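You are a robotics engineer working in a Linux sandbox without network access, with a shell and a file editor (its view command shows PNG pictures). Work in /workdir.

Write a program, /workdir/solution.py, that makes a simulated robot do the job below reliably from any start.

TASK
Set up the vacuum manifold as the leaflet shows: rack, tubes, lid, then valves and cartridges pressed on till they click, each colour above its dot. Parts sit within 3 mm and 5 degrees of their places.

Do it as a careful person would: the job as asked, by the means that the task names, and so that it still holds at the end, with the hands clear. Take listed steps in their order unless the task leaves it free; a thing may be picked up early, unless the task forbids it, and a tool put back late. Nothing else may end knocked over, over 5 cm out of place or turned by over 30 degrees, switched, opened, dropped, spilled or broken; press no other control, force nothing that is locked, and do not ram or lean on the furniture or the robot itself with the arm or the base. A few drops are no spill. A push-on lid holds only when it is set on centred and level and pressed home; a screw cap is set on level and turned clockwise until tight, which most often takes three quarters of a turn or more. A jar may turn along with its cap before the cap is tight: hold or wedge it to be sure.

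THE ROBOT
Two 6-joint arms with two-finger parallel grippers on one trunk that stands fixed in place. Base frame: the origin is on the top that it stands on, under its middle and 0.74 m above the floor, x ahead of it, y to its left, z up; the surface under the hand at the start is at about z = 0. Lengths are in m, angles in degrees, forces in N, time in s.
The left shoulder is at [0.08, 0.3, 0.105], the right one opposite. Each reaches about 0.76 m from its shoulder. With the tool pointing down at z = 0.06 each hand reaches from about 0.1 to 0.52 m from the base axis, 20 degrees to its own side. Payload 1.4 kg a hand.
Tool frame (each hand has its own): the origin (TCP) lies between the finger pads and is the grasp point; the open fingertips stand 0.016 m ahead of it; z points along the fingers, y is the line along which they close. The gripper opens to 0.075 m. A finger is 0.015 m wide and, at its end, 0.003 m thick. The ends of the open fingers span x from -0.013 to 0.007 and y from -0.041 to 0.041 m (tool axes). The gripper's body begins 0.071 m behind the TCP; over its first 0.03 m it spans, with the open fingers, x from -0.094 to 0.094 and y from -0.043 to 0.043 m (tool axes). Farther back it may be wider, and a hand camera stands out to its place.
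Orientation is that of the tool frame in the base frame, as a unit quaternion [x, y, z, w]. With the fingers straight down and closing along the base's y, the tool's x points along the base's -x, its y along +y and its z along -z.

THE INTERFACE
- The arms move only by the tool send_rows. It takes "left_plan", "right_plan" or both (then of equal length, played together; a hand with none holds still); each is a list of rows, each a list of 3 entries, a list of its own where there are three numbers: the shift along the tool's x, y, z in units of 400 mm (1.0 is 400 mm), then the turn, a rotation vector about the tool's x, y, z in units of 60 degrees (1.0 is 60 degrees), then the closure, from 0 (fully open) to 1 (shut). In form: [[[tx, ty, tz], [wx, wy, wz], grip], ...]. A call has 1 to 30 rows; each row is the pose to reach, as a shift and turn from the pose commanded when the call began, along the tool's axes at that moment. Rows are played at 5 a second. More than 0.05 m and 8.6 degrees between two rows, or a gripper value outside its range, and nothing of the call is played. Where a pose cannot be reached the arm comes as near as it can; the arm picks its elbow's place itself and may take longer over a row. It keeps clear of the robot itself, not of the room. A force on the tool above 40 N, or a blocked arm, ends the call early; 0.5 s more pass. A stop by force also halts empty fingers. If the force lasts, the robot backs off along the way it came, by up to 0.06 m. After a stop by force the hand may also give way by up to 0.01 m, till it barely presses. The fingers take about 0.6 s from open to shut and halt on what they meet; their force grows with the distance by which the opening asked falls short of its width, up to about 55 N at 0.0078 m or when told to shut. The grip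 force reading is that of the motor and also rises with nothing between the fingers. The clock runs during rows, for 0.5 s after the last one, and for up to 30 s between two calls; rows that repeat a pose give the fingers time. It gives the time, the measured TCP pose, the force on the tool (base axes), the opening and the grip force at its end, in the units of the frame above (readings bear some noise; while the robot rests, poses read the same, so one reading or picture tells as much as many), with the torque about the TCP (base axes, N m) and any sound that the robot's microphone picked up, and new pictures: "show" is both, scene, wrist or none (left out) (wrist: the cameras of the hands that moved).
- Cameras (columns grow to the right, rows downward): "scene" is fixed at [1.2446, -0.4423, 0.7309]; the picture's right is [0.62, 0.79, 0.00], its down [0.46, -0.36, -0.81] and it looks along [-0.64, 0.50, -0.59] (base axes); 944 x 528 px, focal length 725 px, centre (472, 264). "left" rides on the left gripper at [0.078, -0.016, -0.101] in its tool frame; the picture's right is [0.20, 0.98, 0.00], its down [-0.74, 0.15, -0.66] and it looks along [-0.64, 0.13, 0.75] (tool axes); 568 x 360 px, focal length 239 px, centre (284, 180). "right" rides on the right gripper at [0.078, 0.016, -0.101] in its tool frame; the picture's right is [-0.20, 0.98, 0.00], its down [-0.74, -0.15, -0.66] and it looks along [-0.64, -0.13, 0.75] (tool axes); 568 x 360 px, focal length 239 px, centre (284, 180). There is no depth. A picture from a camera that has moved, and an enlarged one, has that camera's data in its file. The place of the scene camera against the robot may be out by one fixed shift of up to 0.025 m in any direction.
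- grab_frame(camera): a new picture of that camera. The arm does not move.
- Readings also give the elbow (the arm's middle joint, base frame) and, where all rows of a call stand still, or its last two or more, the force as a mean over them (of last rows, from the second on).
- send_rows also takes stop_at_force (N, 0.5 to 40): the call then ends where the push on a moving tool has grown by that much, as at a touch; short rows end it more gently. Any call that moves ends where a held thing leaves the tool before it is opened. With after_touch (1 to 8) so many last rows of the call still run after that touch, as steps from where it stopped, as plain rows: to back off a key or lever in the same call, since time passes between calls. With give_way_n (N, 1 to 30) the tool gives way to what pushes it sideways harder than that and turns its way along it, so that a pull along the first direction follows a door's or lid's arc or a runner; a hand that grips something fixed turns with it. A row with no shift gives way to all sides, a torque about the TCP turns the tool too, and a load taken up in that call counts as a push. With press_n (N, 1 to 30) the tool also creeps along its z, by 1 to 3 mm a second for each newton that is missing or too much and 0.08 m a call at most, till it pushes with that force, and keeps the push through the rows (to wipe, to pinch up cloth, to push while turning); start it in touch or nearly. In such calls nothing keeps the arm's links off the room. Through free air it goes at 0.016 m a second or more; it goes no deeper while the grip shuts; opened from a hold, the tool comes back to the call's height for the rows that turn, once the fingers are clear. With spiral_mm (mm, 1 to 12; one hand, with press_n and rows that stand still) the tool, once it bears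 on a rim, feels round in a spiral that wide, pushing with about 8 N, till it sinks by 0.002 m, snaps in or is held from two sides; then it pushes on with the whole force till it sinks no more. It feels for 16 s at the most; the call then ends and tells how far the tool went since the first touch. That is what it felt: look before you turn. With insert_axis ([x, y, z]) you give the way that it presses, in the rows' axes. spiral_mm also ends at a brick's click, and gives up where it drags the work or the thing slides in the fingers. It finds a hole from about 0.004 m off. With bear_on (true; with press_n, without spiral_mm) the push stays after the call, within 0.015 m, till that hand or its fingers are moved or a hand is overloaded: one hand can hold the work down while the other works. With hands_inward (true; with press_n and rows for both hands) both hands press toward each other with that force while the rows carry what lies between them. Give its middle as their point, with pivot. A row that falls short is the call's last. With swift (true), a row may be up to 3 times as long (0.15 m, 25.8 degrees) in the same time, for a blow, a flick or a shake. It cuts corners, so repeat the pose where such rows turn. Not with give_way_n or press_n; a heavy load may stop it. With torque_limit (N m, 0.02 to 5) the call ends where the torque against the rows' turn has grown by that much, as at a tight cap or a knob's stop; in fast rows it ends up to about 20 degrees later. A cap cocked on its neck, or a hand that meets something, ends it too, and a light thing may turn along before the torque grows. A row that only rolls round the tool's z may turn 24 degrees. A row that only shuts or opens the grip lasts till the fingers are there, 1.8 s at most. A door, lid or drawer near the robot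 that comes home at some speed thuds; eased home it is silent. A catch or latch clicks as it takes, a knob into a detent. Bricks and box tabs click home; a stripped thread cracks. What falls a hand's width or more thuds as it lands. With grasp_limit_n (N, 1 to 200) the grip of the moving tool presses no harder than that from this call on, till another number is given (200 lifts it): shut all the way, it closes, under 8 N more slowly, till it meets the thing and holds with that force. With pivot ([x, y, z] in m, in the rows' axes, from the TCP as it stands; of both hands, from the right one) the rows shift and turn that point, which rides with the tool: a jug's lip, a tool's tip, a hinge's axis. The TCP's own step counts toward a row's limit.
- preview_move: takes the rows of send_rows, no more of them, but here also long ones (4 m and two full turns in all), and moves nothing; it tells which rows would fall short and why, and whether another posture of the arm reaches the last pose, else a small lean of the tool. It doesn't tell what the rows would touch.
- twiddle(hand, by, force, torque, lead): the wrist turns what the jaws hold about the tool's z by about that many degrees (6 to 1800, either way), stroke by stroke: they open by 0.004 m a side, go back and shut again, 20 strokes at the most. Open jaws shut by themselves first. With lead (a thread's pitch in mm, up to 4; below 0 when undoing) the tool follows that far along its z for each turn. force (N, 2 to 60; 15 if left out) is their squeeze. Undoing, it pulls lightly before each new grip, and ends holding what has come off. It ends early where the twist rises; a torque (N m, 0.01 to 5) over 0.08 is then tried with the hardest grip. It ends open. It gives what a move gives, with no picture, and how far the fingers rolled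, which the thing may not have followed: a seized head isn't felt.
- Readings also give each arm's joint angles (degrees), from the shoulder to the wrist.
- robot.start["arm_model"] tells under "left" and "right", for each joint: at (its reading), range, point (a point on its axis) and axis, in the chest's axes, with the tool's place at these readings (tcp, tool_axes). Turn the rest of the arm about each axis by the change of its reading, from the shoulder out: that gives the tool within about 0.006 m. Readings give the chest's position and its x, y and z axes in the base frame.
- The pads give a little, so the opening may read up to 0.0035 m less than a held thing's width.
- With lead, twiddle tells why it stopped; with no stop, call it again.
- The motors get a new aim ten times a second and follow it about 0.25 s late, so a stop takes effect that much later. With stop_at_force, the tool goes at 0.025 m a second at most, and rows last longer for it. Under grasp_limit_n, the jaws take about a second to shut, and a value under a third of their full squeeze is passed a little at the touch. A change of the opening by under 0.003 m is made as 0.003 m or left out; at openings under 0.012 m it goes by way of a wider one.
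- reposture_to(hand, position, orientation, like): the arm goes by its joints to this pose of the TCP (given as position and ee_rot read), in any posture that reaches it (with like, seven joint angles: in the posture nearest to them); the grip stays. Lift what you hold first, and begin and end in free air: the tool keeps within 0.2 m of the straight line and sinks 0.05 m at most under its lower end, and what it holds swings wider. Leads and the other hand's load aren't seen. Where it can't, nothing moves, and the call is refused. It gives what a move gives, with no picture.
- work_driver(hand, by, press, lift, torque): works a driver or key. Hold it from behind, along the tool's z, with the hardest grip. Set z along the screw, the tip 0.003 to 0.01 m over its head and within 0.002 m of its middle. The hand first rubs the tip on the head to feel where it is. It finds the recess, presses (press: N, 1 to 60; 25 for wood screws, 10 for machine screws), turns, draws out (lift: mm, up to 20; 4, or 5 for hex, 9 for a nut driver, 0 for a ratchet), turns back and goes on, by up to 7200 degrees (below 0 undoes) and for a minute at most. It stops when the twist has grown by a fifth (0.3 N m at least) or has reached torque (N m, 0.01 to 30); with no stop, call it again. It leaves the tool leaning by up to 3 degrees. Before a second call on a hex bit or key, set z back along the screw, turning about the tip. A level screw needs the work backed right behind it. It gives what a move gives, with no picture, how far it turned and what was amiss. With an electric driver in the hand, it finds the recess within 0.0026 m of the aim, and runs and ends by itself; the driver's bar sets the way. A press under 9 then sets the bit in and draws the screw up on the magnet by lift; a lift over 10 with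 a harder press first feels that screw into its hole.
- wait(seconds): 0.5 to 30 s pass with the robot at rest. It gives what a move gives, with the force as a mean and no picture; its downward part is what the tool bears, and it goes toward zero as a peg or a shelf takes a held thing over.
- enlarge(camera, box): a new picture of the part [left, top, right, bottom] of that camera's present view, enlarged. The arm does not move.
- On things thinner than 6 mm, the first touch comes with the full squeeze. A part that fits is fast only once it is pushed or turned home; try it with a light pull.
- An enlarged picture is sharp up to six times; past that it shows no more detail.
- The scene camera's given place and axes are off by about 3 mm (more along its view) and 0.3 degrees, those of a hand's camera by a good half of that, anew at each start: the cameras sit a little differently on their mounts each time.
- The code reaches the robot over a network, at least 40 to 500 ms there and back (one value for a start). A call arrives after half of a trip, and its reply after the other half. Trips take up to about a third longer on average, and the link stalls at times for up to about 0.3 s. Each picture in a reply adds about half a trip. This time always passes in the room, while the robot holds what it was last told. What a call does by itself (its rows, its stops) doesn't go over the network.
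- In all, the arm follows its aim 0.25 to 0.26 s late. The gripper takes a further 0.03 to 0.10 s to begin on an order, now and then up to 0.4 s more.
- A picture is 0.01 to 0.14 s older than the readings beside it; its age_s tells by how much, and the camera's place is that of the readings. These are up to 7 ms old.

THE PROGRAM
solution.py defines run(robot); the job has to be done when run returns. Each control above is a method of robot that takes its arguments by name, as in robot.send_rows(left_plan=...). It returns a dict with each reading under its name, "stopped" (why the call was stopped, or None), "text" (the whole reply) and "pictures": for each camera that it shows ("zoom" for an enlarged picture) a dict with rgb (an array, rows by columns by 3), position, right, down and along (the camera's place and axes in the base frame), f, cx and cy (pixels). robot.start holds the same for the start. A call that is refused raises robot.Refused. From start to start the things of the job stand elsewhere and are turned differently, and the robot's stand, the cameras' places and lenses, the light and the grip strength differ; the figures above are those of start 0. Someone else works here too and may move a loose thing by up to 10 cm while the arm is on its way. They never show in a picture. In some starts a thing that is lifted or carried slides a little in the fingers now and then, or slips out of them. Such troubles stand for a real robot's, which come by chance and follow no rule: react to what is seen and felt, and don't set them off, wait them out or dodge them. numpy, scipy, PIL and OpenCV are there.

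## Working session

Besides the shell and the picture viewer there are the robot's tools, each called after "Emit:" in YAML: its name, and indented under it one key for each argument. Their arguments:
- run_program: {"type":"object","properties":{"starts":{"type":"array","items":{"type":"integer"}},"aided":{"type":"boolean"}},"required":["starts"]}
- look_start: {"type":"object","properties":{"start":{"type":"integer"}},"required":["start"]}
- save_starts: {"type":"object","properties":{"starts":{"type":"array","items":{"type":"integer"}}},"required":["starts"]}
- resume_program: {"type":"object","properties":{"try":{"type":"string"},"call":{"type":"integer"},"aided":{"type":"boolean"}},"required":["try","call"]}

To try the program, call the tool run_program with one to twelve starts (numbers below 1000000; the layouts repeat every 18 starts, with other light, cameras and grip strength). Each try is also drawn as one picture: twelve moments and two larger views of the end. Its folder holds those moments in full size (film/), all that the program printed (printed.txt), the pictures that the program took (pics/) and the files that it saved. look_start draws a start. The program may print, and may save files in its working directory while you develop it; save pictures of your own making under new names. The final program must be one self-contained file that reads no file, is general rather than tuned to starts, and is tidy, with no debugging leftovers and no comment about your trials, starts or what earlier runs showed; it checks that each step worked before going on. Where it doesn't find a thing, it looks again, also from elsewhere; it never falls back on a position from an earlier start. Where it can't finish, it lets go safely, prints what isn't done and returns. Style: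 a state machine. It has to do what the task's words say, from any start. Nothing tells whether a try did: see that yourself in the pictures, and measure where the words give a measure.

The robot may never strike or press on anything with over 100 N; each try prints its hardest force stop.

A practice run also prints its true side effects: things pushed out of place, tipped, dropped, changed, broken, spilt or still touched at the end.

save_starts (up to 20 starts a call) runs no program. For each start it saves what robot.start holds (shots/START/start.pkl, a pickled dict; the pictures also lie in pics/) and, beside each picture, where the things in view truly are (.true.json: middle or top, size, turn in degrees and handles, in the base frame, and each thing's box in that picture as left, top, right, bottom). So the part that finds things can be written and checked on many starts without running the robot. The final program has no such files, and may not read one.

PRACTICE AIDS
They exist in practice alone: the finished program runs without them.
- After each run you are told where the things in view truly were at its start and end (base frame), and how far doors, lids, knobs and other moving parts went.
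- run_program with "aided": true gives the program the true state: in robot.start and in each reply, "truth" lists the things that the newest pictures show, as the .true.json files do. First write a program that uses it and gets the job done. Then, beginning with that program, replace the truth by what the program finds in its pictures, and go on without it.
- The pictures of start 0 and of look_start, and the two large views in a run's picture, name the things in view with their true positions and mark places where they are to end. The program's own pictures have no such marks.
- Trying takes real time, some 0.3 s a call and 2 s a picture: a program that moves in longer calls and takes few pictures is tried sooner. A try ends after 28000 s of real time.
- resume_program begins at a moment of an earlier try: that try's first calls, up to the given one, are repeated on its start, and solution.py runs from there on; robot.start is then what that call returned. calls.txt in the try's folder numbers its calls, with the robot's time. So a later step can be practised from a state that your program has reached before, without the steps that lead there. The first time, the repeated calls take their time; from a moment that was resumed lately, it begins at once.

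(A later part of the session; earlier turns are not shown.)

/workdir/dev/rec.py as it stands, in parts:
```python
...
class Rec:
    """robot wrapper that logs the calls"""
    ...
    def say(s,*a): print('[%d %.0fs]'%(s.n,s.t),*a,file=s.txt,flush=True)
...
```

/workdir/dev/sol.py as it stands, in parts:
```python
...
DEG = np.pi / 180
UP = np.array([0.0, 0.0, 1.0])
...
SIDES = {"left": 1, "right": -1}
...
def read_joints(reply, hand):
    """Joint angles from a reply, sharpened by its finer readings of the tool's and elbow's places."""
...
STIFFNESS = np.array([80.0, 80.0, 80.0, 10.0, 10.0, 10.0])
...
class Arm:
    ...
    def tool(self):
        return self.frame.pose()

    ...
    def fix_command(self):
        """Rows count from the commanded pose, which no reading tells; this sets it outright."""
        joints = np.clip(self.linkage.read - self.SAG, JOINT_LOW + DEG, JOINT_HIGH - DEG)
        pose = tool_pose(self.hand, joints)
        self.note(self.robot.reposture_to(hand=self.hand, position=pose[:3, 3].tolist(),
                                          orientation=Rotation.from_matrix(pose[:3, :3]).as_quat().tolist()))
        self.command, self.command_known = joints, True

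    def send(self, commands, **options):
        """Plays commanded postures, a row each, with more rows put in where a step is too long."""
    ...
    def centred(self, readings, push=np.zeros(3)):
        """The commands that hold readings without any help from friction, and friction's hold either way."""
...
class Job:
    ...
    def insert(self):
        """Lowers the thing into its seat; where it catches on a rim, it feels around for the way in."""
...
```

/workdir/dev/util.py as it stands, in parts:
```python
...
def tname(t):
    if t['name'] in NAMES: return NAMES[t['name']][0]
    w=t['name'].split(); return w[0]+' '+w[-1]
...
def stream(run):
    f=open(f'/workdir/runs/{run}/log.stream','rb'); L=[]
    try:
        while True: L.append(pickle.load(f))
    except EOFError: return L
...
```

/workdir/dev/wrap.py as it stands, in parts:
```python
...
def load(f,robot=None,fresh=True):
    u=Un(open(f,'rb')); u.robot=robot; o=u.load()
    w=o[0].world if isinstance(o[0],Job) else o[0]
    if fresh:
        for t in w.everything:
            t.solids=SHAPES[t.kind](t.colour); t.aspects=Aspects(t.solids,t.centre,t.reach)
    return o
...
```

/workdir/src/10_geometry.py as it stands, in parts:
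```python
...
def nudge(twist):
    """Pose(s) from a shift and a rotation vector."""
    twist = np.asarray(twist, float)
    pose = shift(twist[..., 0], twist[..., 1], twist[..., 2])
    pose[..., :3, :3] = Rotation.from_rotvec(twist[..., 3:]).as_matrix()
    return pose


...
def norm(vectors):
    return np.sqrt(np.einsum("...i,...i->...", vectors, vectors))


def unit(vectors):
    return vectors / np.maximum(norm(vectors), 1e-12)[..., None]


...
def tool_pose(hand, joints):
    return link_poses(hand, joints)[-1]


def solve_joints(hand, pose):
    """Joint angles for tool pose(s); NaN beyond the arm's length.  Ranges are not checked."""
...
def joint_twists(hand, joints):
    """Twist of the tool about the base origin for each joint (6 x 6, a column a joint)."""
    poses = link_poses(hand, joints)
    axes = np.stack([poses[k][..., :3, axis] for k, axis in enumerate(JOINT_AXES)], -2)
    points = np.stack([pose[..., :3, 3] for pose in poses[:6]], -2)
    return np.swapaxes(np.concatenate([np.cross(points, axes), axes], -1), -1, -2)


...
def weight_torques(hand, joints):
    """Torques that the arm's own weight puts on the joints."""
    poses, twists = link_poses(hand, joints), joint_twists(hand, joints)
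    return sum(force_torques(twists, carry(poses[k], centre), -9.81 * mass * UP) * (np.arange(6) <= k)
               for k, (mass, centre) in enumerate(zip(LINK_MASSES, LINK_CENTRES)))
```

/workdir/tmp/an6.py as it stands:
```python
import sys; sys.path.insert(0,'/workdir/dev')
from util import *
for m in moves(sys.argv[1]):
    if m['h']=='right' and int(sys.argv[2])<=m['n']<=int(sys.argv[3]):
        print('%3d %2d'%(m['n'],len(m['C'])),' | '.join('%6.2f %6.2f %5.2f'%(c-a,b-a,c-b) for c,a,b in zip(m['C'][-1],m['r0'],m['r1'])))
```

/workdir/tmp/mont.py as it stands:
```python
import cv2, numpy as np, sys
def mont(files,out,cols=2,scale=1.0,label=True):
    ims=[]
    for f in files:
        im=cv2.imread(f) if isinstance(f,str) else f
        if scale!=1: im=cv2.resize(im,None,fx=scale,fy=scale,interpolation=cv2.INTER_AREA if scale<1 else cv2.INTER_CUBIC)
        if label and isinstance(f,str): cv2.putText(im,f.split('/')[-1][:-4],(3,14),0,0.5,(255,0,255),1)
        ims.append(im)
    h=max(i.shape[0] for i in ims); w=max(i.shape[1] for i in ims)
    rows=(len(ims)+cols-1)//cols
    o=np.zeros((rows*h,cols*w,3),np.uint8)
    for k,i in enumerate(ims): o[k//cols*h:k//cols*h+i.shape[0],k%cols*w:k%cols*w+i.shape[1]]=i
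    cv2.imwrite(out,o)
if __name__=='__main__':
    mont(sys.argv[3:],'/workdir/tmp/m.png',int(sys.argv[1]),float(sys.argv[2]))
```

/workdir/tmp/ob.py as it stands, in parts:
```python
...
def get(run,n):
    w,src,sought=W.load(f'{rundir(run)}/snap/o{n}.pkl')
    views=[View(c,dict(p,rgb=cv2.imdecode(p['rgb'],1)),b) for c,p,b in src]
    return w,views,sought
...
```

```bash
cd /workdir; cut -c1-260 runs/010_start14/trace.txt
```

```text
[0 574s] CHOOSE   (real 0 cpu 1)
[0 574s] REACH blue valve  
[6 593s]   look 1.1s right hand [ 0.8  1.7 -0.1] 
[6 593s] GRASP  blue valve@bench [274.  212.7  15. ] l1.4 y-35.4 right slant 54 at [-10.1  -0.   24.8] open 34 cost 4.0 q [73. 35. 95.  2. 25. 23.] 
[8 598s]   settle 0.4 in 2
[11 604s]   settle 0.6 in 2
[13 608s] CARRY  w 14.9 f 60 
[15 620s] LAY_DOWN   
[17 620s]   look 0.2s right hand [ 0.   0.6 -0.2]  inhand [-0.9 -0.  -0.7  0.  -0.2 -0. ];
[21 627s] REACH blue valve  
[24 631s]   look 0.8s right hand [-0.5  0.2  0.7] 
[24 631s] GRASP  blue valve@bench [ 217.9 -208.     7.8] l90.0 y-57.5 right slant 90 at [-11.   0.  18.] open 34 cost 0.9 q [ 16. -12. 140.  52.  -0.  73.] 
[25 634s]   settle 0.5 in 1
[27 638s]   settle 0.5 in 1
[29 642s] CARRY  w 14.6 f 60 
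[31 652s] ALIGN   
[35 659s]   look 0.9s right hand [ 2.3 -0.6 -0.4]  inhand [ 0.  0. -0.  0.  0.  0.];
[39 668s]   settle 1.9 in 4
[42 668s]   look 0.4s right hand [-1.  -1.4 -1.2]  inhand [ 0.9  0.  -1.4 -0.   0.7  0. ];
[42 668s]   settle 6.4 in 0
[44 672s]   settle 0.7 in 2
[47 672s]   look 0.4s right hand [-0.1 -0.5  0.6]  inhand [-0.  -0.  -0.2  0.  -0.   0. ];
[47 672s]   settle 1.1 in 0
[47 672s] INSERT  off [-0.5  0.  14.4 -0.  -0.1 -0. ] 
[52 686s] BACK_OUT  off [ 0.6 -0.8  7.2 -0.5 -1.7 -0. ] 
[53 688s] ALIGN   
[57 691s]   look 0.4s right hand [-0.3  0.6 -1.3]  inhand [ 0.4  0.  -0.1 -0.   0.9  0. ];
[61 699s]   settle 0.6 in 4
[64 699s]   look 0.4s right hand [-0.3  0.5  0.1]  inhand [ 0.3  0.   0.  -0.   0.1 -0. ];
[64 699s]   settle 0.7 in 0
[64 699s] INSERT  off [ 0.3  0.4 13.3 -0.   0.3  0. ] 
[69 713s] PRESS  off [-0.7  0.7  4.8 -0.6 -1.  -0. ] 
[70 715s]   press 6 height 5.6
[71 718s]   press 9 height 5.4
[72 721s]   press 12 height 5.5
[73 724s]   press 16 height 3.7
[74 728s]   press 20 height 3.0
[75 732s] send_rows TEXT ['heard: snap', 'stops so far: 1', 'stopped in row 13 (right hand): the arm was blocked; the commanded pose is now the measured one'] stopped in row 13 (right hand): the arm was blocked; the commanded pose is now the measured one
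[75 732s] !! Setback: the right arm stopped: stopped in row 13 (right hand): the arm was blocked; the commanded pose is now the measured one
[75 732s] RECOVER   
[75 732s] CARRY  w 14.6 f 60 
[76 733s] reposture_to TEXT ['stops so far: 1'] None
[77 736s] send_rows TEXT ['stops so far: 1'] None
[77 736s] ALIGN   
[80 736s]   look 2.1s right hand [-0.4 -0.5 -1.5]  tank@bench [507.2 178.6  62. ] l0.0 y179.9; lid@tank [530.  178.7 123.8] l0.3 y179.8; rack@tank [529.4 178.5  61.8] l0.2 y-0.1; red tube@rack [595.3 178.7  67.4] l0.4 y125.2; yellow tube@rack [551.3 178.   67.
[80 736s] CARRY  w 14.6 f 60 
[81 743s] send_rows TEXT ['stops so far: 1'] None
[82 747s] send_rows TEXT ['stops so far: 1'] None
[83 752s] send_rows TEXT ['heard: pop', 'stops so far: 1'] None
[83 752s] ALIGN   
[84 756s] send_rows TEXT ['stops so far: 1'] None
[87 756s]   look 2.3s right hand [ 0.   0.  -0.8]  inhand [-0.  0. -0. -0. -0.  0.];
[88 761s] send_rows TEXT ['stops so far: 1'] None
[89 763s] send_rows TEXT ['stops so far: 1'] None
[90 764s] send_rows TEXT ['stops so far: 1'] None
[91 766s] send_rows TEXT ['stops so far: 1'] None
[91 766s]   settle 0.7 in 4
[94 766s]   look 1.8s right hand [-0.7 -0.2  0.3]  inhand [-0. -0.  0.  0.  0.  0.];
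[94 766s]   settle 1.3 in 0
[94 766s] INSERT  off [-0.6  0.3 13.8 -0.   1.   0. ] 
[95 771s] send_rows TEXT ['stops so far: 1'] None
[95 771s] PRESS  off [-0.7 -0.5 -1.3 -0.   0.2  0. ] 
[96 773s] send_rows TEXT ['stops so far: 1'] None
[96 773s]   press 6 height -15.9
[97 776s] send_rows TEXT ['stops so far: 1'] None
[97 776s]   press 9 height -22.5
[98 779s] send_rows TEXT ['stops so far: 1'] None
[98 779s]   press 12 height -26.6
[99 782s] send_rows TEXT ['stops so far: 1'] None
[99 782s]   press 16 height -18.8
[100 786s] send_rows TEXT ['stops so far: 1'] None
[100 786s]   press 20 height -19.7
[101 790s] send_rows TEXT ['stops so far: 2', 'stopped in row 15 (right hand): the arm was blocked (hand on something outside); the commanded pose is now the measured one'] stopped in row 15 (right hand): the arm was blocked (hand on something outside); the co
[101 790s] !! Setback: the right arm stopped: stopped in row 15 (right hand): the arm was blocked (hand on something outside); the commanded pose is now the measured one
[101 790s] RECOVER   
[101 790s] CARRY  w 14.6 f 60 
[102 791s] reposture_to TEXT ['stops so far: 2'] None
[103 793s] send_rows TEXT ['stops so far: 2'] None
[103 793s] ALIGN   
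[106 793s]   look 3.6s right hand [-0.2  0.4  1.1]  inhand [-0.  0.  0. -0.  0. -0.];
[107 800s] send_rows TEXT ['stops so far: 2'] None
[107 800s]   settle 1.0 in 1
[110 800s]   look 2.7s right hand [-0.6 -0.3  0.1]  inhand [-0. -0.  0.  0.  0.  0.];
[110 800s]   settle 1.6 in 0
[111 805s] send_rows TEXT ['stops so far: 2'] None
[112 807s] send_rows TEXT ['stops so far: 2'] None
[113 808s] send_rows TEXT ['stops so far: 2'] None
[114 810s] send_rows TEXT ['stops so far: 2'] None
[114 810s]   settle 1.7 in 4
[117 810s]   look 3.1s right hand [-0.1 -0.   1.5]  inhand [-0. -0.  0.  0.  0. -0.];
[117 810s]   settle 2.5 in 0
[118 816s] send_rows TEXT ['stops so far: 2'] None
[119 818s] send_rows TEXT ['stops so far: 2'] None
[120 819s] send_rows TEXT ['stops so far: 2'] None
[120 819s]   settle 0.9 in 3
[123 819s]   look 2.8s right hand [-0.5 -0.3  0.6]  inhand [-0.  0.  0. -0.  0. -0.];
[123 819s]   settle 1.6 in 0
[124 825s] send_rows TEXT ['stops so far: 2'] None
[125 826s] send_rows TEXT ['stops so far: 2'] None
[125 826s]   settle 0.7 in 2
[128 826s]   look 2.7s right hand [-0.3  0.2  0.6]  inhand [-0. -0.  0.  0.  0.  0.];
[128 826s]   settle 1.0 in 0
[128 826s] INSERT  off [ 0.4 -0.1 14.  -0.5  0.4  0. ] 
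[129 832s] send_rows TEXT ['stops so far: 2'] None
[129 832s] PRESS  off [ 0.2 -0.3 -2.2 -0.1  0.2  0. ] 
[130 834s] send_rows TEXT ['stops so far: 2'] None
[130 834s]   press 6 height -34.9
[131 837s] send_rows TEXT ['stops so far: 2'] None
[131 837s]   press 9 height -58.7
[132 840s] send_rows TEXT ['stops so far: 2'] None
[132 840s]   press 12 height -71.1
[133 843s] send_rows TEXT ['stops so far: 2'] None
[133 843s]   press 16 height -74.4
[134 847s] send_rows TEXT ['stops so far: 2'] None
[134 847s]   press 20 height -77.8
[135 850s] send_rows TEXT ['stops so far: 3', 'stopped in row 13 (right hand): the arm was blocked (hand on something outside); the commanded pose is now the measured one'] stopped in row 13 (right hand): the arm was blocked (hand on something outside); the co
[135 850s] !! Setback: the right arm stopped: stopped in row 13 (right hand): the arm was blocked (hand on something outside); the commanded pose is now the measured one
[135 850s] RECOVER   
[135 850s] stopped by dev
[135 850s] END ['lid', 'rack', 'red tube', 'yellow tube', 'green tube', 'blue tube'] real 739 cpu 38
```

View /workdir/runs/010_start14/film.png

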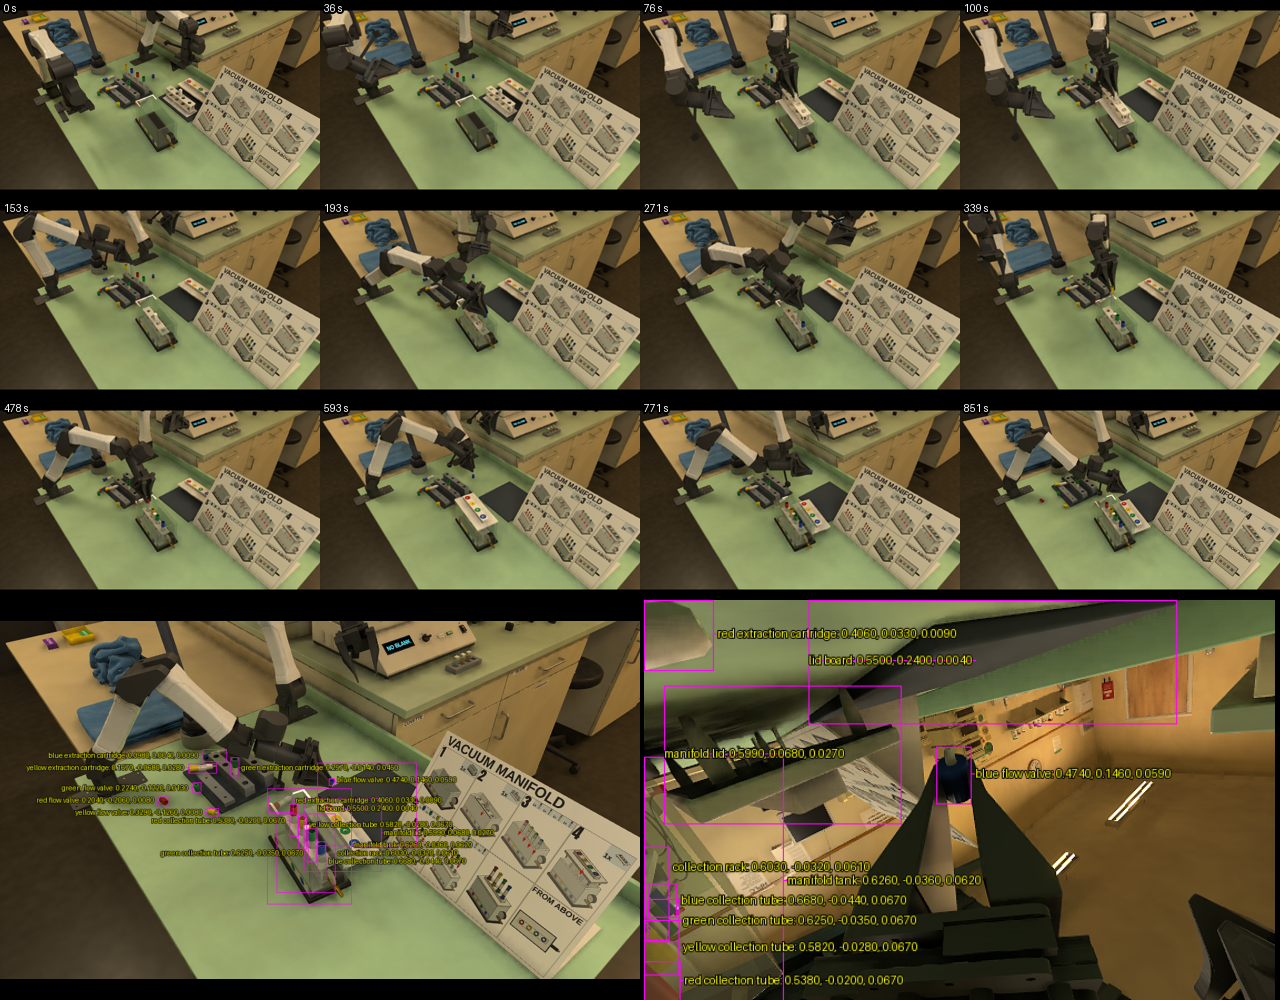

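```bash
cd /workdir; python3 - <<'E'
import sys; sys.path.insert(0,'/workdir/dev')
from util import *
L=stream('010_start14')
for l in L:
    if 30<l['n']<82:
        r=l['r']; T={tname(t):t for t in r.get('truth',[])}
        s=''
        for k in ('blue valve','lid','tank'):
            if k in T: s+=' %s %s y%s t%s'%(k,np.array(T[k]['centre'])*1000,T[k]['yaw'],T[k]['tilt'])
        if 'right_position' in r: s+=' P %s F %s'%(np.array(r['right_position'])*1000,r['right_wrist_force'])
        print(l['n'],l['name'],s)
print(L[75]['r'].keys()); print(L[75]['r']['text'][-400:])
print([k for k in L[78]['r']['truth'][0].items()])
E
python3 tmp/ob.py -p 10_14:47,64,80
```

```text
31 send_rows  blue valve [673. -39. 181.] y61.0 t0 lid [610. -28. 125.] y-8.0 t0 tank [632. -30.  62.] y-8.0 t0 P [666.6 -45.5 184.8] F [-3.1, -0.8, -0.3]
32 send_rows  blue valve [673. -39. 181.] y61.0 t0 lid [610. -28. 125.] y-8.0 t0 tank [632. -30.  62.] y-8.0 t0 P [666.7 -45.1 184.9] F [-2.1, -0.9, 1.3]
33 grab_frame  blue valve [673. -39. 181.] y61.0 t0 lid [610. -28. 125.] y-8.0 t0 tank [632. -30.  62.] y-8.0 t0
34 enlarge  blue valve [673. -39. 181.] y61.0 t0 lid [610. -28. 125.] y-8.0 t0 tank [632. -30.  62.] y-8.0 t0
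35 enlarge  blue valve [673. -39. 181.] y61.0 t0 lid [610. -28. 125.] y-8.0 t0 tank [632. -30.  62.] y-8.0 t0
36 send_rows  blue valve [672. -39. 173.] y61.0 t1 lid [610. -28. 125.] y-8.0 t0 tank [632. -30.  62.] y-8.0 t0 P [666.4 -45.7 176.4] F [-2.0, -0.6, 0.8]
37 send_rows  blue valve [672. -38. 167.] y62.0 t1 lid [610. -28. 125.] y-8.0 t0 tank [632. -30.  62.] y-8.0 t0 P [665.9 -44.1 170.3] F [0.1, 0.1, 0.3]
38 send_rows  blue valve [673. -39. 166.] y61.0 t2 lid [610. -28. 125.] y-8.0 t0 tank [632. -30.  62.] y-8.0 t0 P [666.6 -45.7 170.3] F [3.2, 0.6, -1.1]
39 send_rows  blue valve [673. -39. 166.] y61.0 t2 lid [610. -28. 125.] y-8.0 t0 tank [632. -30.  62.] y-8.0 t0 P [666.3 -45.5 170.7] F [2.5, 0.7, -1.1]
40 grab_frame  blue valve [673. -39. 166.] y61.0 t2 lid [610. -28. 125.] y-8.0 t0 tank [632. -30.  62.] y-8.0 t0
41 enlarge  blue valve [673. -39. 166.] y61.0 t2 lid [610. -28. 125.] y-8.0 t0 tank [632. -30.  62.] y-8.0 t0
42 enlarge  blue valve [673. -39. 166.] y61.0 t2 lid [610. -28. 125.] y-8.0 t0 tank [632. -30.  62.] y-8.0 t0
43 send_rows  blue valve [674. -36. 171.] y62.0 t0 lid [610. -28. 125.] y-8.0 t0 tank [632. -30.  62.] y-8.0 t0 P [668.  -43.1 174.5] F [-0.1, -1.2, 0.7]
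44 send_rows  blue valve [674. -37. 172.] y62.0 t1 lid [610. -28. 125.] y-8.0 t0 tank [632. -30.  62.] y-8.0 t0 P [668.6 -43.4 175.5] F [0.0, -0.2, 1.2]
45 grab_frame  blue valve [674. -37. 172.] y62.0 t1 lid [610. -28. 125.] y-8.0 t0 tank [632. -30.  62.] y-8.0 t0
46 enlarge  blue valve [674. -37. 172.] y62.0 t1 lid [610. -28. 125.] y-8.0 t0 tank [632. -30.  62.] y-8.0 t0
47 enlarge  blue valve [674. -37. 172.] y62.0 t1 lid [610. -28. 125.] y-8.0 t0 tank [632. -30.  62.] y-8.0 t0
48 send_rows  blue valve [675. -36. 166.] y62.0 t2 lid [610. -26. 125.] y-8.0 t0 tank [632. -30.  62.] y-8.0 t0 P [669.2 -42.7 168.5] F [-1.6, -0.4, 3.2]
49 send_rows  blue valve [674. -36. 166.] y62.0 t3 lid [610. -26. 125.] y-8.0 t0 tank [632. -30.  62.] y-8.0 t0 P [668.7 -44.9 169.8] F [6.6, 2.3, -0.5]
50 send_rows  blue valve [675. -36. 166.] y62.0 t2 lid [610. -26. 125.] y-8.0 t0 tank [632. -30.  62.] y-8.0 t0 P [669.4 -43.  168.2] F [-8.9, -3.3, 1.8]
51 send_rows  blue valve [672. -37. 165.] y62.0 t1 lid [610. -27. 125.] y-8.0 t0 tank [632. -30.  62.] y-8.0 t0 P [666.3 -44.9 168.8] F [6.8, 2.1, 0.3]
52 send_rows  blue valve [675. -36. 166.] y62.0 t1 lid [610. -26. 125.] y-8.0 t0 tank [632. -30.  62.] y-8.0 t0 P [669.5 -44.6 167.7] F [-6.0, -1.2, 1.8]
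53 send_rows  blue valve [675. -36. 176.] y62.0 t1 lid [610. -26. 125.] y-8.0 t0 tank [632. -30.  62.] y-8.0 t0 P [669.7 -44.2 180.7] F [-0.4, -0.2, -2.1]
54 send_rows  blue valve [675. -36. 177.] y62.0 t1 lid [610. -26. 125.] y-8.0 t0 tank [632. -30.  62.] y-8.0 t0 P [669.7 -44.2 181.2] F [0.6, -0.4, -3.1]
55 grab_frame  blue valve [675. -36. 177.] y62.0 t1 lid [610. -26. 125.] y-8.0 t0 tank [632. -30.  62.] y-8.0 t0
56 enlarge  blue valve [675. -36. 177.] y62.0 t1 lid [610. -26. 125.] y-8.0 t0 tank [632. -30.  62.] y-8.0 t0
57 enlarge  blue valve [675. -36. 177.] y62.0 t1 lid [610. -26. 125.] y-8.0 t0 tank [632. -30.  62.] y-8.0 t0
58 send_rows  blue valve [676. -37. 171.] y61.0 t0 lid [610. -26. 125.] y-8.0 t0 tank [632. -30.  62.] y-8.0 t0 P [671.1 -45.2 174.4] F [-4.0, -1.2, -0.6]
59 send_rows  blue valve [675. -36. 169.] y62.0 t1 lid [610. -26. 125.] y-8.0 t0 tank [632. -30.  62.] y-8.0 t0 P [669.8 -44.9 173.7] F [-1.0, -0.9, -2.1]
60 send_rows  blue valve [675. -36. 173.] y62.0 t0 lid [610. -26. 125.] y-8.0 t0 tank [632. -30.  62.] y-8.0 t0 P [669.8 -44.  177.2] F [0.8, 1.3, -1.9]
61 send_rows  blue valve [675. -36. 172.] y62.0 t0 lid [610. -26. 125.] y-8.0 t0 tank [632. -30.  62.] y-8.0 t0 P [670.1 -44.8 175.7] F [-1.2, 0.0, -1.2]
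62 grab_frame  blue valve [675. -36. 172.] y62.0 t0 lid [610. -26. 125.] y-8.0 t0 tank [632. -30.  62.] y-8.0 t0
63 enlarge  blue valve [675. -36. 172.] y62.0 t0 lid [610. -26. 125.] y-8.0 t0 tank [632. -30.  62.] y-8.0 t0
64 enlarge  blue valve [675. -36. 172.] y62.0 t0 lid [610. -26. 125.] y-8.0 t0 tank [632. -30.  62.] y-8.0 t0
65 send_rows  blue valve [675. -36. 166.] y62.0 t1 lid [610. -26. 125.] y-8.0 t0 tank [632. -30.  62.] y-8.0 t0 P [670.7 -45.6 168.3] F [-0.8, 0.8, 2.7]
66 send_rows  blue valve [674. -36. 166.] y62.0 t3 lid [610. -27. 125.] y-8.0 t0 tank [632. -30.  62.] y-8.0 t0 P [669.5 -46.  169.4] F [6.0, 3.5, -1.1]
67 send_rows  blue valve [675. -36. 166.] y62.0 t2 lid [610. -26. 125.] y-8.0 t0 tank [632. -30.  62.] y-8.0 t0 P [669.8 -43.2 168.3] F [-8.2, -2.8, 1.4]
68 send_rows  blue valve [672. -37. 165.] y62.0 t1 lid [610. -27. 125.] y-8.0 t0 tank [632. -31.  62.] y-8.0 t0 P [667. -46. 168.] F [6.1, 1.2, 0.2]
69 send_rows  blue valve [673. -36. 164.] y62.0 t1 lid [610. -27. 125.] y-8.0 t0 tank [632. -31.  62.] y-8.0 t0 P [668.2 -45.  166.4] F [-5.4, -2.1, 0.6]
70 send_rows  blue valve [673. -36. 164.] y61.0 t1 lid [610. -27. 125.] y-8.0 t0 tank [632. -31.  62.] y-8.0 t0 P [667.7 -43.9 167.1] F [1.3, 0.0, 0.1]
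71 send_rows  blue valve [673. -37. 164.] y61.0 t1 lid [610. -27. 125.] y-8.0 t0 tank [632. -31.  62.] y-8.0 t0 P [667.7 -44.3 167. ] F [1.8, 0.8, 0.3]
72 send_rows  blue valve [673. -37. 164.] y61.0 t1 lid [610. -27. 125.] y-8.0 t0 tank [632. -31.  62.] y-8.0 t0 P [667.7 -44.1 167. ] F [0.7, 0.9, -0.6]
73 send_rows  blue valve [674. -37. 162.] y61.0 t1 lid [608. -27. 125.] y-8.0 t0 tank [632. -31.  62.] y-8.0 t0 P [668.2 -43.9 165.2] F [-0.9, -0.6, -0.5]
74 send_rows  blue valve [674. -37. 161.] y61.0 t1 lid [609. -27. 125.] y-8.0 t0 tank [632. -31.  62.] y-8.0 t0 P [668.4 -44.5 164.5] F [-2.7, -0.6, 1.2]
75 send_rows  blue valve [667. -45. 157.] y59.0 t1 lid [602. -33. 125.] y-11.0 t0 tank [626. -37.  62.] y-10.0 t0 P [659.7 -52.9 151.9] F [0.4, -0.6, 2.3]
76 reposture_to  blue valve [669. -43. 158.] y60.0 t1 lid [604. -32. 125.] y-10.0 t0 tank [626. -37.  62.] y-10.0 t0 P [662.7 -49.7 160.4] F [4.9, 2.1, 0.8]
77 send_rows  blue valve [670. -43. 158.] y72.0 t5 lid [604. -32. 125.] y-10.0 t0 tank [626. -37.  62.] y-10.0 t0 P [665.6 -50.8 162. ] F [-7.5, -2.9, -2.4]
78 grab_frame  blue valve [670. -43. 158.] y72.0 t5 lid [604. -32. 125.] y-10.0 t0 tank [626. -37.  62.] y-10.0 t0
79 enlarge  blue valve [670. -43. 158.] y72.0 t5 lid [604. -32. 125.] y-10.0 t0 tank [626. -37.  62.] y-10.0 t0
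80 enlarge  blue valve [670. -43. 158.] y72.0 t5 lid [604. -32. 125.] y-10.0 t0 tank [626. -37.  62.] y-10.0 t0
81 send_rows  blue valve [670. -43. 158.] y72.0 t5 lid [604. -32. 125.] y-10.0 t0 tank [626. -37.  62.] y-10.0 t0 P [665.7 -50.7 162.1] F [-5.8, -2.5, -0.8]
dict_keys(['stopped', 'text', 'time_s', 'left_position', 'left_ee_rot', 'left_wrist_force', 'left_wrist_torque', 'left_gripper_width', 'left_grip_force', 'left_joint angles', 'left_elbow', 'right_position', 'right_ee_rot', 'right_wrist_force', 'right_wrist_torque', 'right_gripper_width', 'right_grip_force', 'right_joint angles', 'right_elbow', "right joints allow a turn about the tool's z of", 'chest position', 'chest axes', 'heard', 'stops so far', 'stopped in row 13 (right hand)', 'truth', 'pictures'])
right_joint angles: [17.1, 40.4, 0.0, 90.4, -41.8, 68.8, -0.9]
right_elbow: [0.2429, -0.244, 0.3061]
right joints allow a turn about the tool's z of: [110.0, -110.0]
chest position: [0.0002, 0.0001, 0.105]
chest axes: [[1.0, 0.0003, 0.0], [-0.0003, 1.0, 0.0], [0.0, 0.0, 1.0]]
heard: snap
stops so far: 1
stopped in row 13 (right hand): the arm was blocked; the commanded pose is now the measured one
[('name', 'manifold tank'), ('centre', [0.626, -0.037, 0.062]), ('size', [0.262, 0.104, 0.124]), ('yaw', -10.0), ('tilt', 0), ('foot_top_z', [0.0, 0.124])]
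10_14 47 0.0s ['blue valve@hand [671.4 -35.6 170.6] l0.3 y-116.7 [ 0.  0. -0.  0.  0.  0.]']
10_14 64 0.0s ['blue valve@hand [672.2 -35.9 170.5] l0.2 y-51.3 [ 0.  0. -0.  0.  0.  0.]']
10_14 80 0.0s ['blue valve@hand [666.6 -40.4 156.8] l4.6 y5.3 [ 0.  0. -0.  0.  0.  0.]']
```

View /workdir/tmp/m.png

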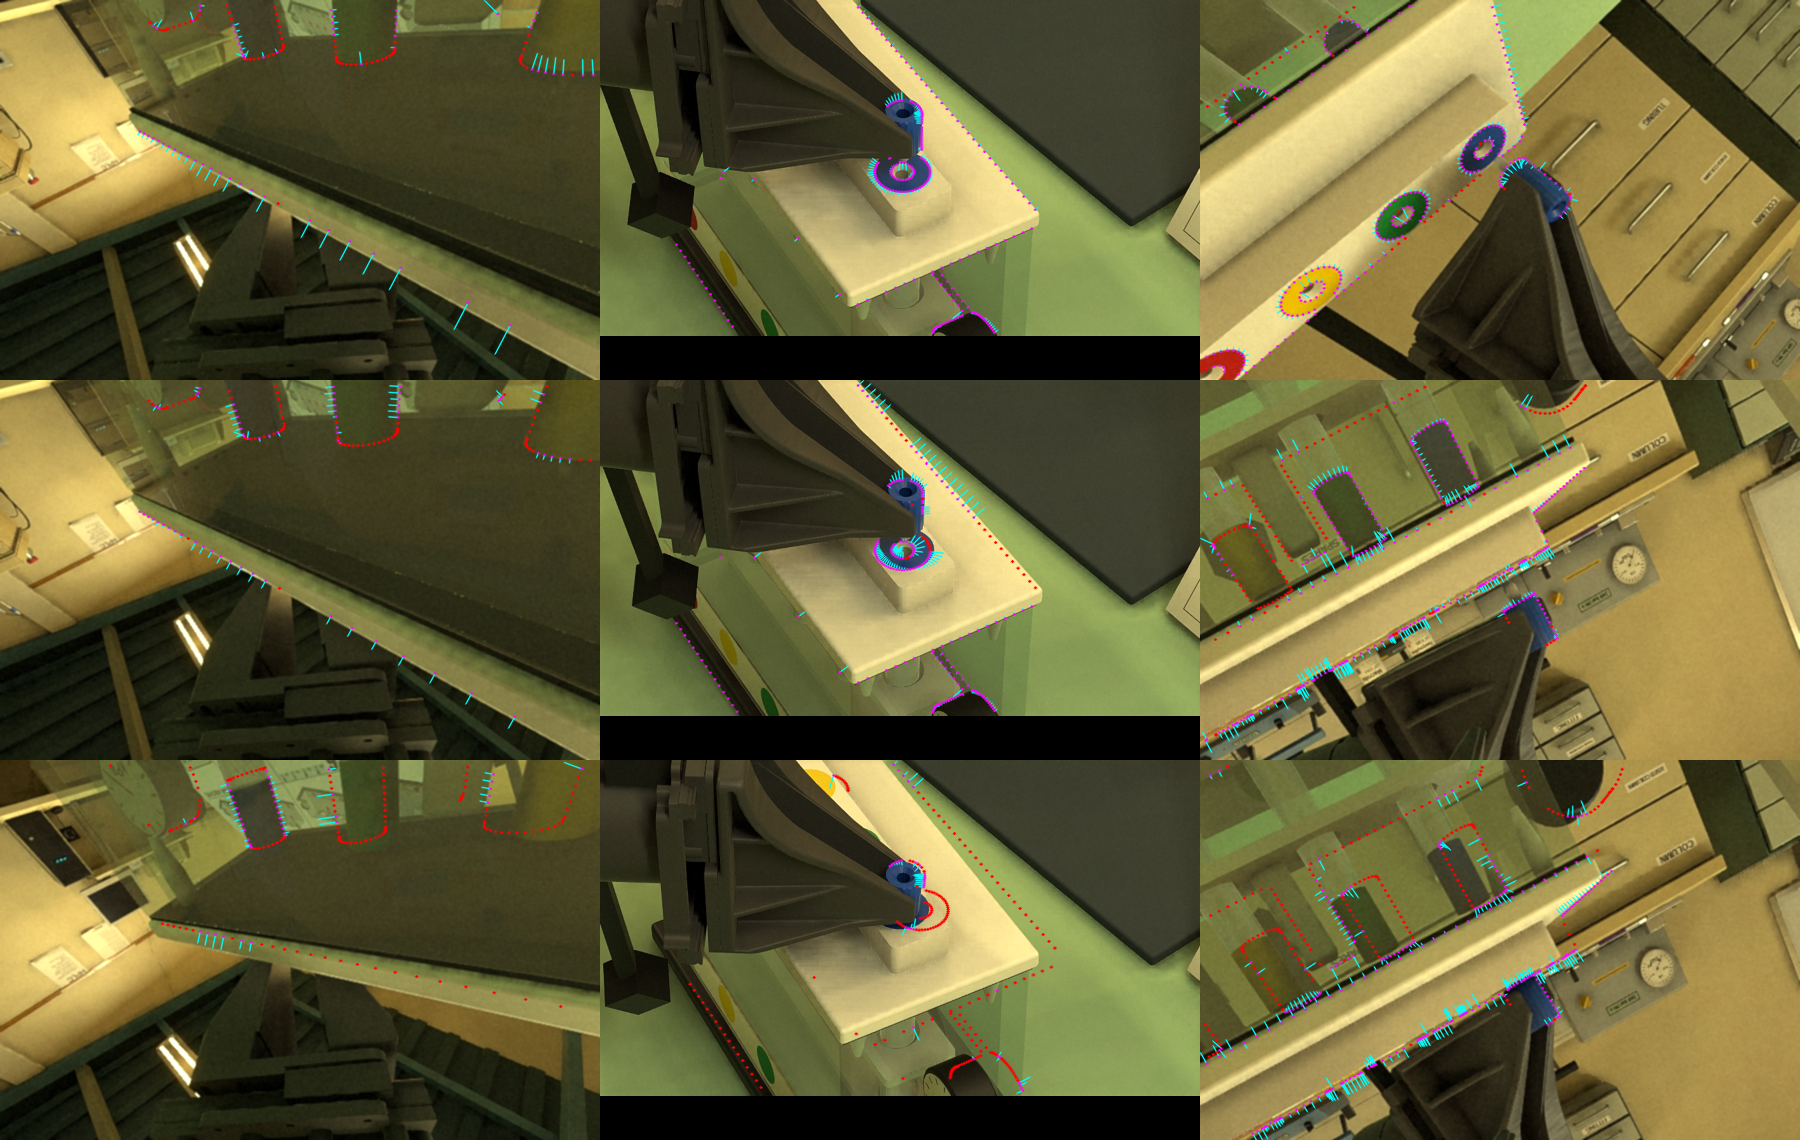

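```bash
cd /workdir; head -5 runs/010_start14/calls.txt | cut -c1-200; wc -l runs/010_start14/calls.txt; grep -n "^39[3-6]\|^6[89]" runs/010_start14/calls.txt | cut -c1-200; ls runs/010_start14/snap | tr '\n' ' '; python3 tmp/an6.py 010_start14 60 80;  python3 - <<'E'
import sys; sys.path.insert(0,'/workdir/dev')
from util import *
L=stream('010_start14')
for l in L:
    if 64<l['n']<78: print(l['n'],read_joints(l['r'],'right')/DEG, l['r']['time_s'], len(l['kw'].get('right_plan',[])))
E
```

```text
1 5.0 s reposture_to
2 10.9 s send_rows
3 11.8 s reposture_to
4 17.7 s send_rows
5 17.9 s grab_frame
461 runs/010_start14/calls.txt
68:68 136.9 s send_rows
69:69 137.1 s grab_frame
393:393 707.6 s send_rows
394:394 711.7 s send_rows
395:395 713.0 s send_rows
396:396 715.1 s send_rows
end.pkl o106.pkl o110.pkl o117.pkl o123.pkl o128.pkl o17.pkl o24.pkl o35.pkl o42.pkl o47.pkl o57.pkl o6.pkl o64.pkl o80.pkl o87.pkl o94.pkl s0.pkl s101.pkl s103.pkl s128.pkl s129.pkl s13.pkl s135.pkl s15.pkl s21.pkl s24.pkl s29.pkl s31.pkl s47.pkl s52.pkl s53.pkl s6.pkl s64.pkl s69.pkl s75.pkl s77.pkl s80.pkl s83.pkl s94.pkl s95.pkl  77  9  -3.25  -3.56  0.31 |   3.67   3.16  0.51 | -12.29 -10.31 -1.98 |   9.56  11.70 -2.13 | -14.33 -14.96  0.62 |   1.01   1.32 -0.31
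65 [ 16.87  42.45  84.79 -40.51 -23.57  -0.31] 702.2 5
66 [ 16.81  42.48  85.9  -43.1  -23.85  -0.69] 706.3 17
67 [ 17.04  42.65  85.01 -41.5  -23.73  -0.29] 707.6 3
68 [ 16.86  42.13  86.75 -43.48 -23.93  -0.79] 711.7 17
69 [ 16.95  42.31  85.78 -41.63 -23.79  -0.6 ] 713.0 3
70 [ 17.07  42.22  85.84 -41.69 -23.71  -0.6 ] 715.1 7
71 [ 17.03  42.27  85.93 -41.95 -23.73  -0.59] 717.8 10
72 [ 17.04  42.28  85.95 -42.04 -23.73  -0.59] 720.9 12
73 [ 17.09  42.39  85.84 -41.67 -23.52  -0.59] 724.4 14
74 [ 16.99  42.49  85.75 -41.59 -23.72  -0.59] 728.3 16
75 [ 17.11  40.39  90.37 -41.83 -21.25  -0.89] 731.5 26
76 [ 17.01  41.12  88.99 -43.21 -22.47  -0.61] 732.7 0
77 [ 13.45  44.28  78.68 -31.52 -37.43   0.71] 735.5 9
```

```bash
cd /workdir; python3 - <<'E'
import sys; sys.path.insert(0,'/workdir/dev')
from util import *
import wrap as W
L=stream('010_start14'); q=read_joints(L[74]['r'],'right'); H='right'
p=tool_pose(H,q)[:3,3]; T=joint_twists(H,q); J=T[:3]+np.cross(T[3:].T,p).T
A=np.linalg.inv(J/STIFFNESS@J.T); print('stiff',A)
print('F per deg of cmd\n',A@J*DEG)
print('lead for 26',J.T@[0,0,-26]/STIFFNESS/DEG, 'weights',weight_torques(H,q))
job,_=W.load('runs/010_start14/snap/s69.pkl')
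for h in SIDES: print(job.world.arms[h].values/DEG)
c0=tool_pose(H,q)
for x in L[75]['kw']['right_plan'][:15]:
    P=c0@nudge(np.r_[np.array(x[0])*.4,np.array(x[1])*60*DEG]); print(P[:3,3],(solve_joints(H,P)-q)/DEG)
E
```

```text
stiff [[1694.6  884.3 -148.1]
 [ 884.3  618.6  -80.2]
 [-148.1  -80.2   90.4]]
F per deg of cmd
 [[ 1.8  3.6 -3.2 -0.4  1.2 -0.3]
 [ 2.6  2.  -1.8 -0.2  0.3 -0.1]
 [-0.2 -1.2 -0.3 -0.3 -0.1  0. ]]
lead for 26 [ 0.  11.9  8.5 34.1 -0.6  0.2] weights [ 0.  11.2  5.8  1.3 -0.   0. ]
[-0.2 -0.5 -0.3  1.8 -0.6 -1.2  0.   0.1  0.1  0.2  1.1 -0. ]
[ 0.4 -0.5  0.2 -0.6  0.8  1.7  0.   0.1  0.1  0.4  1.2  0. ]
[ 0.7 -0.   0.1] [-0.   1.5  0.9  2.9 -0.2  0. ]
[ 0.7 -0.   0.1] [-0.1  3.   1.8  5.7 -0.4  0. ]
[ 0.6 -0.1  0.1] [-0.1  4.5  2.9 10.8 -0.5  0.1]
[ 0.6 -0.1  0. ] [-0.1  6.   4.  16.1 -0.7  0.1]
[ 0.6 -0.1 -0. ] [-0.1  6.8  4.7 18.7 -0.8  0.1]
[ 0.6 -0.1 -0. ] [-0.1  7.5  5.3 21.4 -0.9  0.2]
[ 0.6 -0.1 -0.1] [-0.1  8.4  6.  24.  -1.   0.2]
[ 0.6 -0.1 -0.1] [-0.1  9.2  6.7 26.7 -1.   0.2]
[ 0.6 -0.1 -0.1] [-0.1 10.1  7.4 29.3 -1.1  0.2]
[ 0.6 -0.1 -0.1] [-0.1 11.1  8.1 32.  -1.2  0.2]
[ 0.5 -0.1 -0.1] [-0.1 12.1  8.8 34.6 -1.2  0.3]
[ 0.5 -0.1 -0.1] [-0.1 13.   9.5 37.3 -1.3  0.3]
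[ 0.5 -0.1 -0.1] [-0.1 13.   9.5 37.3 -1.3  0.3]
[ 0.5 -0.1 -0.1] [-0.1 13.   9.5 37.3 -1.3  0.3]
[ 0.5 -0.1 -0.1] [-0.1 12.1  8.8 34.6 -1.2  0.3]
```

```bash
cd /workdir; cat > dev/exp.py <<'E'
from wrap import *
def begin(robot,run,n):
    r=Rec(robot); job,_=load(f'/workdir/runs/{run}/snap/s{n}.pkl',r); return r,job
def truth(r,*names,h='right'):
    T={t['name']:t for t in r.last.get('truth',[])}; s=''
    for k in names:
        for n,t in T.items():
            if all(x in n for x in k.split()) and 'board' not in n: s+=' %s %s y%.0f t%s'%(k,np.rint(np.array(t['centre'])*1000).astype(int),t['yaw'],t['tilt'])
    return s+' q %s F %s heard %s'%((read_joints(r.last,h)/DEG).round(1),r.last[h+'_wrist_force'],r.last.get('heard'))
E
cat > solution.py <<'E'
import sys; sys.path.insert(0,'/workdir/dev')
from exp import *
def run(robot):
    r,job=begin(robot,'010_start14',69); a=job.arm
    def press(force,hold):
        forces=np.linspace(0,force,7); readings=np.tile(a.linkage.read,(7,1))
        c,f=a.centred(readings,-forces[:,None]*UP); c+=np.clip(c-c[0],-f,f)
        try: a.send(np.vstack([c[1:]]+[c[-1]]*hold+[c[::-1]]))
        except Setback as e: r.say(e)
        r.say(force,hold,((c[-1]-c[0])/DEG)[1:4],truth(r,'blue valve','lid','tank'))
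        if not a.command_known: a.fix_command()
    for F,h in ((13,8),(14,8),(15,8),(16,8),(16,8),(17,8),(18,8),(19,8),(20,8),(21,8),(22,8),(23,8),(24,8)): press(F,h)
E
```

```text
(no output)
```

Emit:
resume_program:
  try: "010_start14"
  call: 395
  aided: true

```text
start 14: the program ran to its end; ended at 780 s after 16 calls; force stops 0; side effects: wj flow blue is still touched; picture: runs/011_start14/film.png
truly, at the start (base frame, m): manifold tank middle [0.632, -0.03, 0.062], turned -8.0 degrees; collection rack middle [0.55, 0.172, 0.057], turned 0.0 degrees; manifold lid middle [0.55, 0.295, 0.035], turned 0.0 degrees; red collection tube middle [0.304, 0.088, 0.058], turned 4.0 degrees; yellow collection tube middle [0.2, 0.081, 0.058], turned 4.0 degrees; green collection tube middle [0.356, 0.091, 0.058], turned 4.0 degrees; blue collection tube middle [0.252, 0.085, 0.058], turned 4.0 degrees; red flow valve middle [0.193, -0.089, 0.008], turned 51.0 degrees; red extraction cartridge middle [0.406, 0.033, 0.009], turned 4.0 degrees; yellow flow valve middle [0.365, -0.076, 0.015], turned 175.0 degrees; yellow extraction cartridge middle [0.235, -0.036, 0.028], turned 168.0 degrees; green flow valve middle [0.224, -0.114, 0.015], turned -51.0 degrees; green extraction cartridge middle [0.308, 0.026, 0.045], turned 4.0 degrees; blue flow valve middle [0.277, 0.21, 0.015], turned 84.0 degrees; blue extraction cartridge middle [0.118, 0.004, 0.009], turned 4.0 degrees; lid board middle [0.55, 0.24, 0.004], turned 0.0 degrees
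truly, at the end (base frame, m): manifold tank middle [0.623, -0.042, 0.062], turned -12.0 degrees; collection rack middle [0.6, -0.038, 0.061], turned -12.0 degrees; manifold lid middle [0.601, -0.037, 0.125], turned -12.0 degrees; yellow collection tube middle [0.579, -0.033, 0.067], turned 66.0 degrees; green collection tube middle [0.622, -0.042, 0.067], turned -32.0 degrees; blue collection tube middle [0.666, -0.051, 0.067], turned -33.0 degrees; green extraction cartridge middle [0.308, 0.026, 0.045], turned 4.0 degrees; blue flow valve middle [0.666, -0.051, 0.158], turned 51.0 degrees; blue extraction cartridge middle [0.118, 0.004, 0.009], turned 4.0 degrees; lid board middle [0.55, 0.24, 0.004], turned 0.0 degrees; manifold leaflet middle [0.893, 0.225, 0.133], turned -1.0 degrees; cartridge board middle [0.282, 0.024, 0.023], turned 4.0 degrees
truly, parts that move: spectrophotometer wavelength dial turns from 0 (shut) to 150 (open) degrees: -0 at the start, -0 to -0 on the way, -0 at the end
```

```bash
cd /workdir; grep -v TEXT runs/011_start14/trace.txt | cut -c1-250
```

```text
[1 718s] 13 8 [ 6.7  4.7 18.6]  blue valve [674 -36 164] y53 t3 lid [608 -27 125] y-9 t0 tank [632 -30  62] y-8 t0 q [ 17.   42.3  85.9 -42.1 -23.6  -0.6] F [-0.5, 0.5, 0.5] heard None
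[2 724s] 14 8 [ 7.1  5.1 20.1]  blue valve [674 -36 165] y53 t2 lid [608 -27 125] y-9 t0 tank [632 -30  62] y-8 t0 q [ 17.   42.4  86.  -42.4 -23.5  -0.6] F [-0.6, 0.5, -0.3] heard None
[3 729s] 15 8 [ 7.5  5.4 21.5]  blue valve [674 -37 162] y53 t3 lid [608 -27 125] y-9 t0 tank [632 -30  62] y-8 t0 q [ 17.1  42.4  86.2 -42.3 -23.3  -0.6] F [0.6, 0.4, -1.3] heard None
[4 734s] 16 8 [ 7.9  5.8 23. ]  blue valve [674 -37 162] y53 t3 lid [608 -27 125] y-9 t0 tank [632 -30  62] y-8 t0 q [ 17.1  42.5  86.1 -42.3 -23.3  -0.6] F [-2.1, 0.1, -0.3] heard None
[5 740s] 16 8 [ 7.9  5.8 22.9]  blue valve [674 -37 162] y53 t3 lid [608 -27 125] y-9 t0 tank [632 -31  62] y-8 t0 q [ 17.1  42.5  86.2 -42.5 -23.3  -0.6] F [0.4, -1.0, -0.1] heard None
[6 745s] 17 8 [ 8.3  6.2 24.4]  blue valve [674 -37 162] y53 t2 lid [608 -27 125] y-9 t0 tank [632 -31  62] y-8 t0 q [ 17.1  42.5  86.3 -42.8 -23.2  -0.5] F [0.5, 0.2, 0.1] heard None
[7 750s] 18 8 [ 8.8  6.5 25.8]  blue valve [674 -37 162] y53 t2 lid [608 -27 125] y-9 t0 tank [632 -31  62] y-8 t0 q [ 17.2  42.5  86.5 -43.1 -23.1  -0.5] F [0.2, -1.3, 1.3] heard None
[8 756s] 19 8 [ 9.3  6.9 27.3]  blue valve [674 -37 162] y52 t2 lid [608 -27 125] y-9 t0 tank [632 -31  62] y-8 t0 q [ 17.3  42.5  86.9 -43.8 -22.7  -0.6] F [0.1, -0.1, -0.1] heard None
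[9 761s] 20 8 [ 9.8  7.3 28.8]  blue valve [674 -37 162] y52 t2 lid [608 -27 125] y-9 t0 tank [632 -31  62] y-8 t0 q [ 17.1  42.6  86.8 -44.1 -22.8  -0.6] F [0.8, 0.6, 1.4] heard None
[10 766s] 21 8 [10.4  7.7 30.2]  blue valve [674 -37 158] y52 t2 lid [608 -27 125] y-9 t0 tank [632 -31  62] y-8 t0 q [ 17.3  42.7  86.9 -43.6 -22.5   0.3] F [1.4, -0.1, -0.2] heard snap
[11 770s] the right arm stopped: stopped in row 14 (right hand): the arm was blocked (hand on something outside); the commanded pose is now the measured one
[11 770s] 22 8 [10.9  8.  31.6]  blue valve [670 -42 158] y51 t1 lid [605 -31 125] y-10 t0 tank [629 -34  62] y-9 t0 q [ 17.3  41.5  89.5 -44.  -20.7   0.6] F [-2.3, -1.4, 2.1] heard None
[13 774s] the right arm stopped: stopped in row 14 (right hand): the arm was blocked (hand on something outside); the commanded pose is now the measured one
[13 774s] 23 8 [11.3  8.4 33.2]  blue valve [667 -45 158] y51 t2 lid [602 -33 125] y-10 t0 tank [626 -37  62] y-10 t0 q [ 17.3  40.5  91.  -44.5 -20.    0.5] F [-7.4, -2.6, 3.0] heard None
[15 779s] the right arm stopped: stopped in row 14 (right hand): the arm was blocked (hand on something outside); the commanded pose is now the measured one
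[15 779s] 24 8 [11.8  8.7 34.7]  blue valve [663 -52 158] y50 t4 lid [599 -38 125] y-12 t0 tank [623 -42  62] y-12 t0 q [ 17.2  39.   93.6 -44.9 -18.9   0.1] F [-5.0, -2.7, 1.5] heard None
```

```bash
cd /workdir; cat > solution.py <<'E'
import sys; sys.path.insert(0,'/workdir/dev')
from exp import *
def run(robot):
    r,job=begin(robot,'010_start14',69); a=job.arm
    out=unit(a.tool()[:3,2]*(1,1,0))
    def press(force,rad):
        up=np.linspace(0,1,5)[:,None]*(-force*UP+0.15*force*out)
        F=np.vstack([up]+[up[-1]+x*out for x in rad]+[up[::-1]])
        readings=np.tile(a.linkage.read,(len(F),1))
        c,f=a.centred(readings,F); c+=np.clip(c-c[0],-f,f)
        try: a.send(c[1:])
        except Setback as e: r.say(e)
        r.say(force,((c[4]-c[0])/DEG)[1:4],'%.0f'%(1000*norm((tool_pose(a.hand,c[4])-tool_pose(a.hand,c[0]))[:3,3])),truth(r,'blue valve','lid','tank'))
        if not a.command_known: a.fix_command()
    for F in (4,6,8,10,11,12,13,14,15,16,17,18,19,20,21,22): press(F,(2,4,4,2,0,-2,-4,-2))
E
```

```text
(no output)
```

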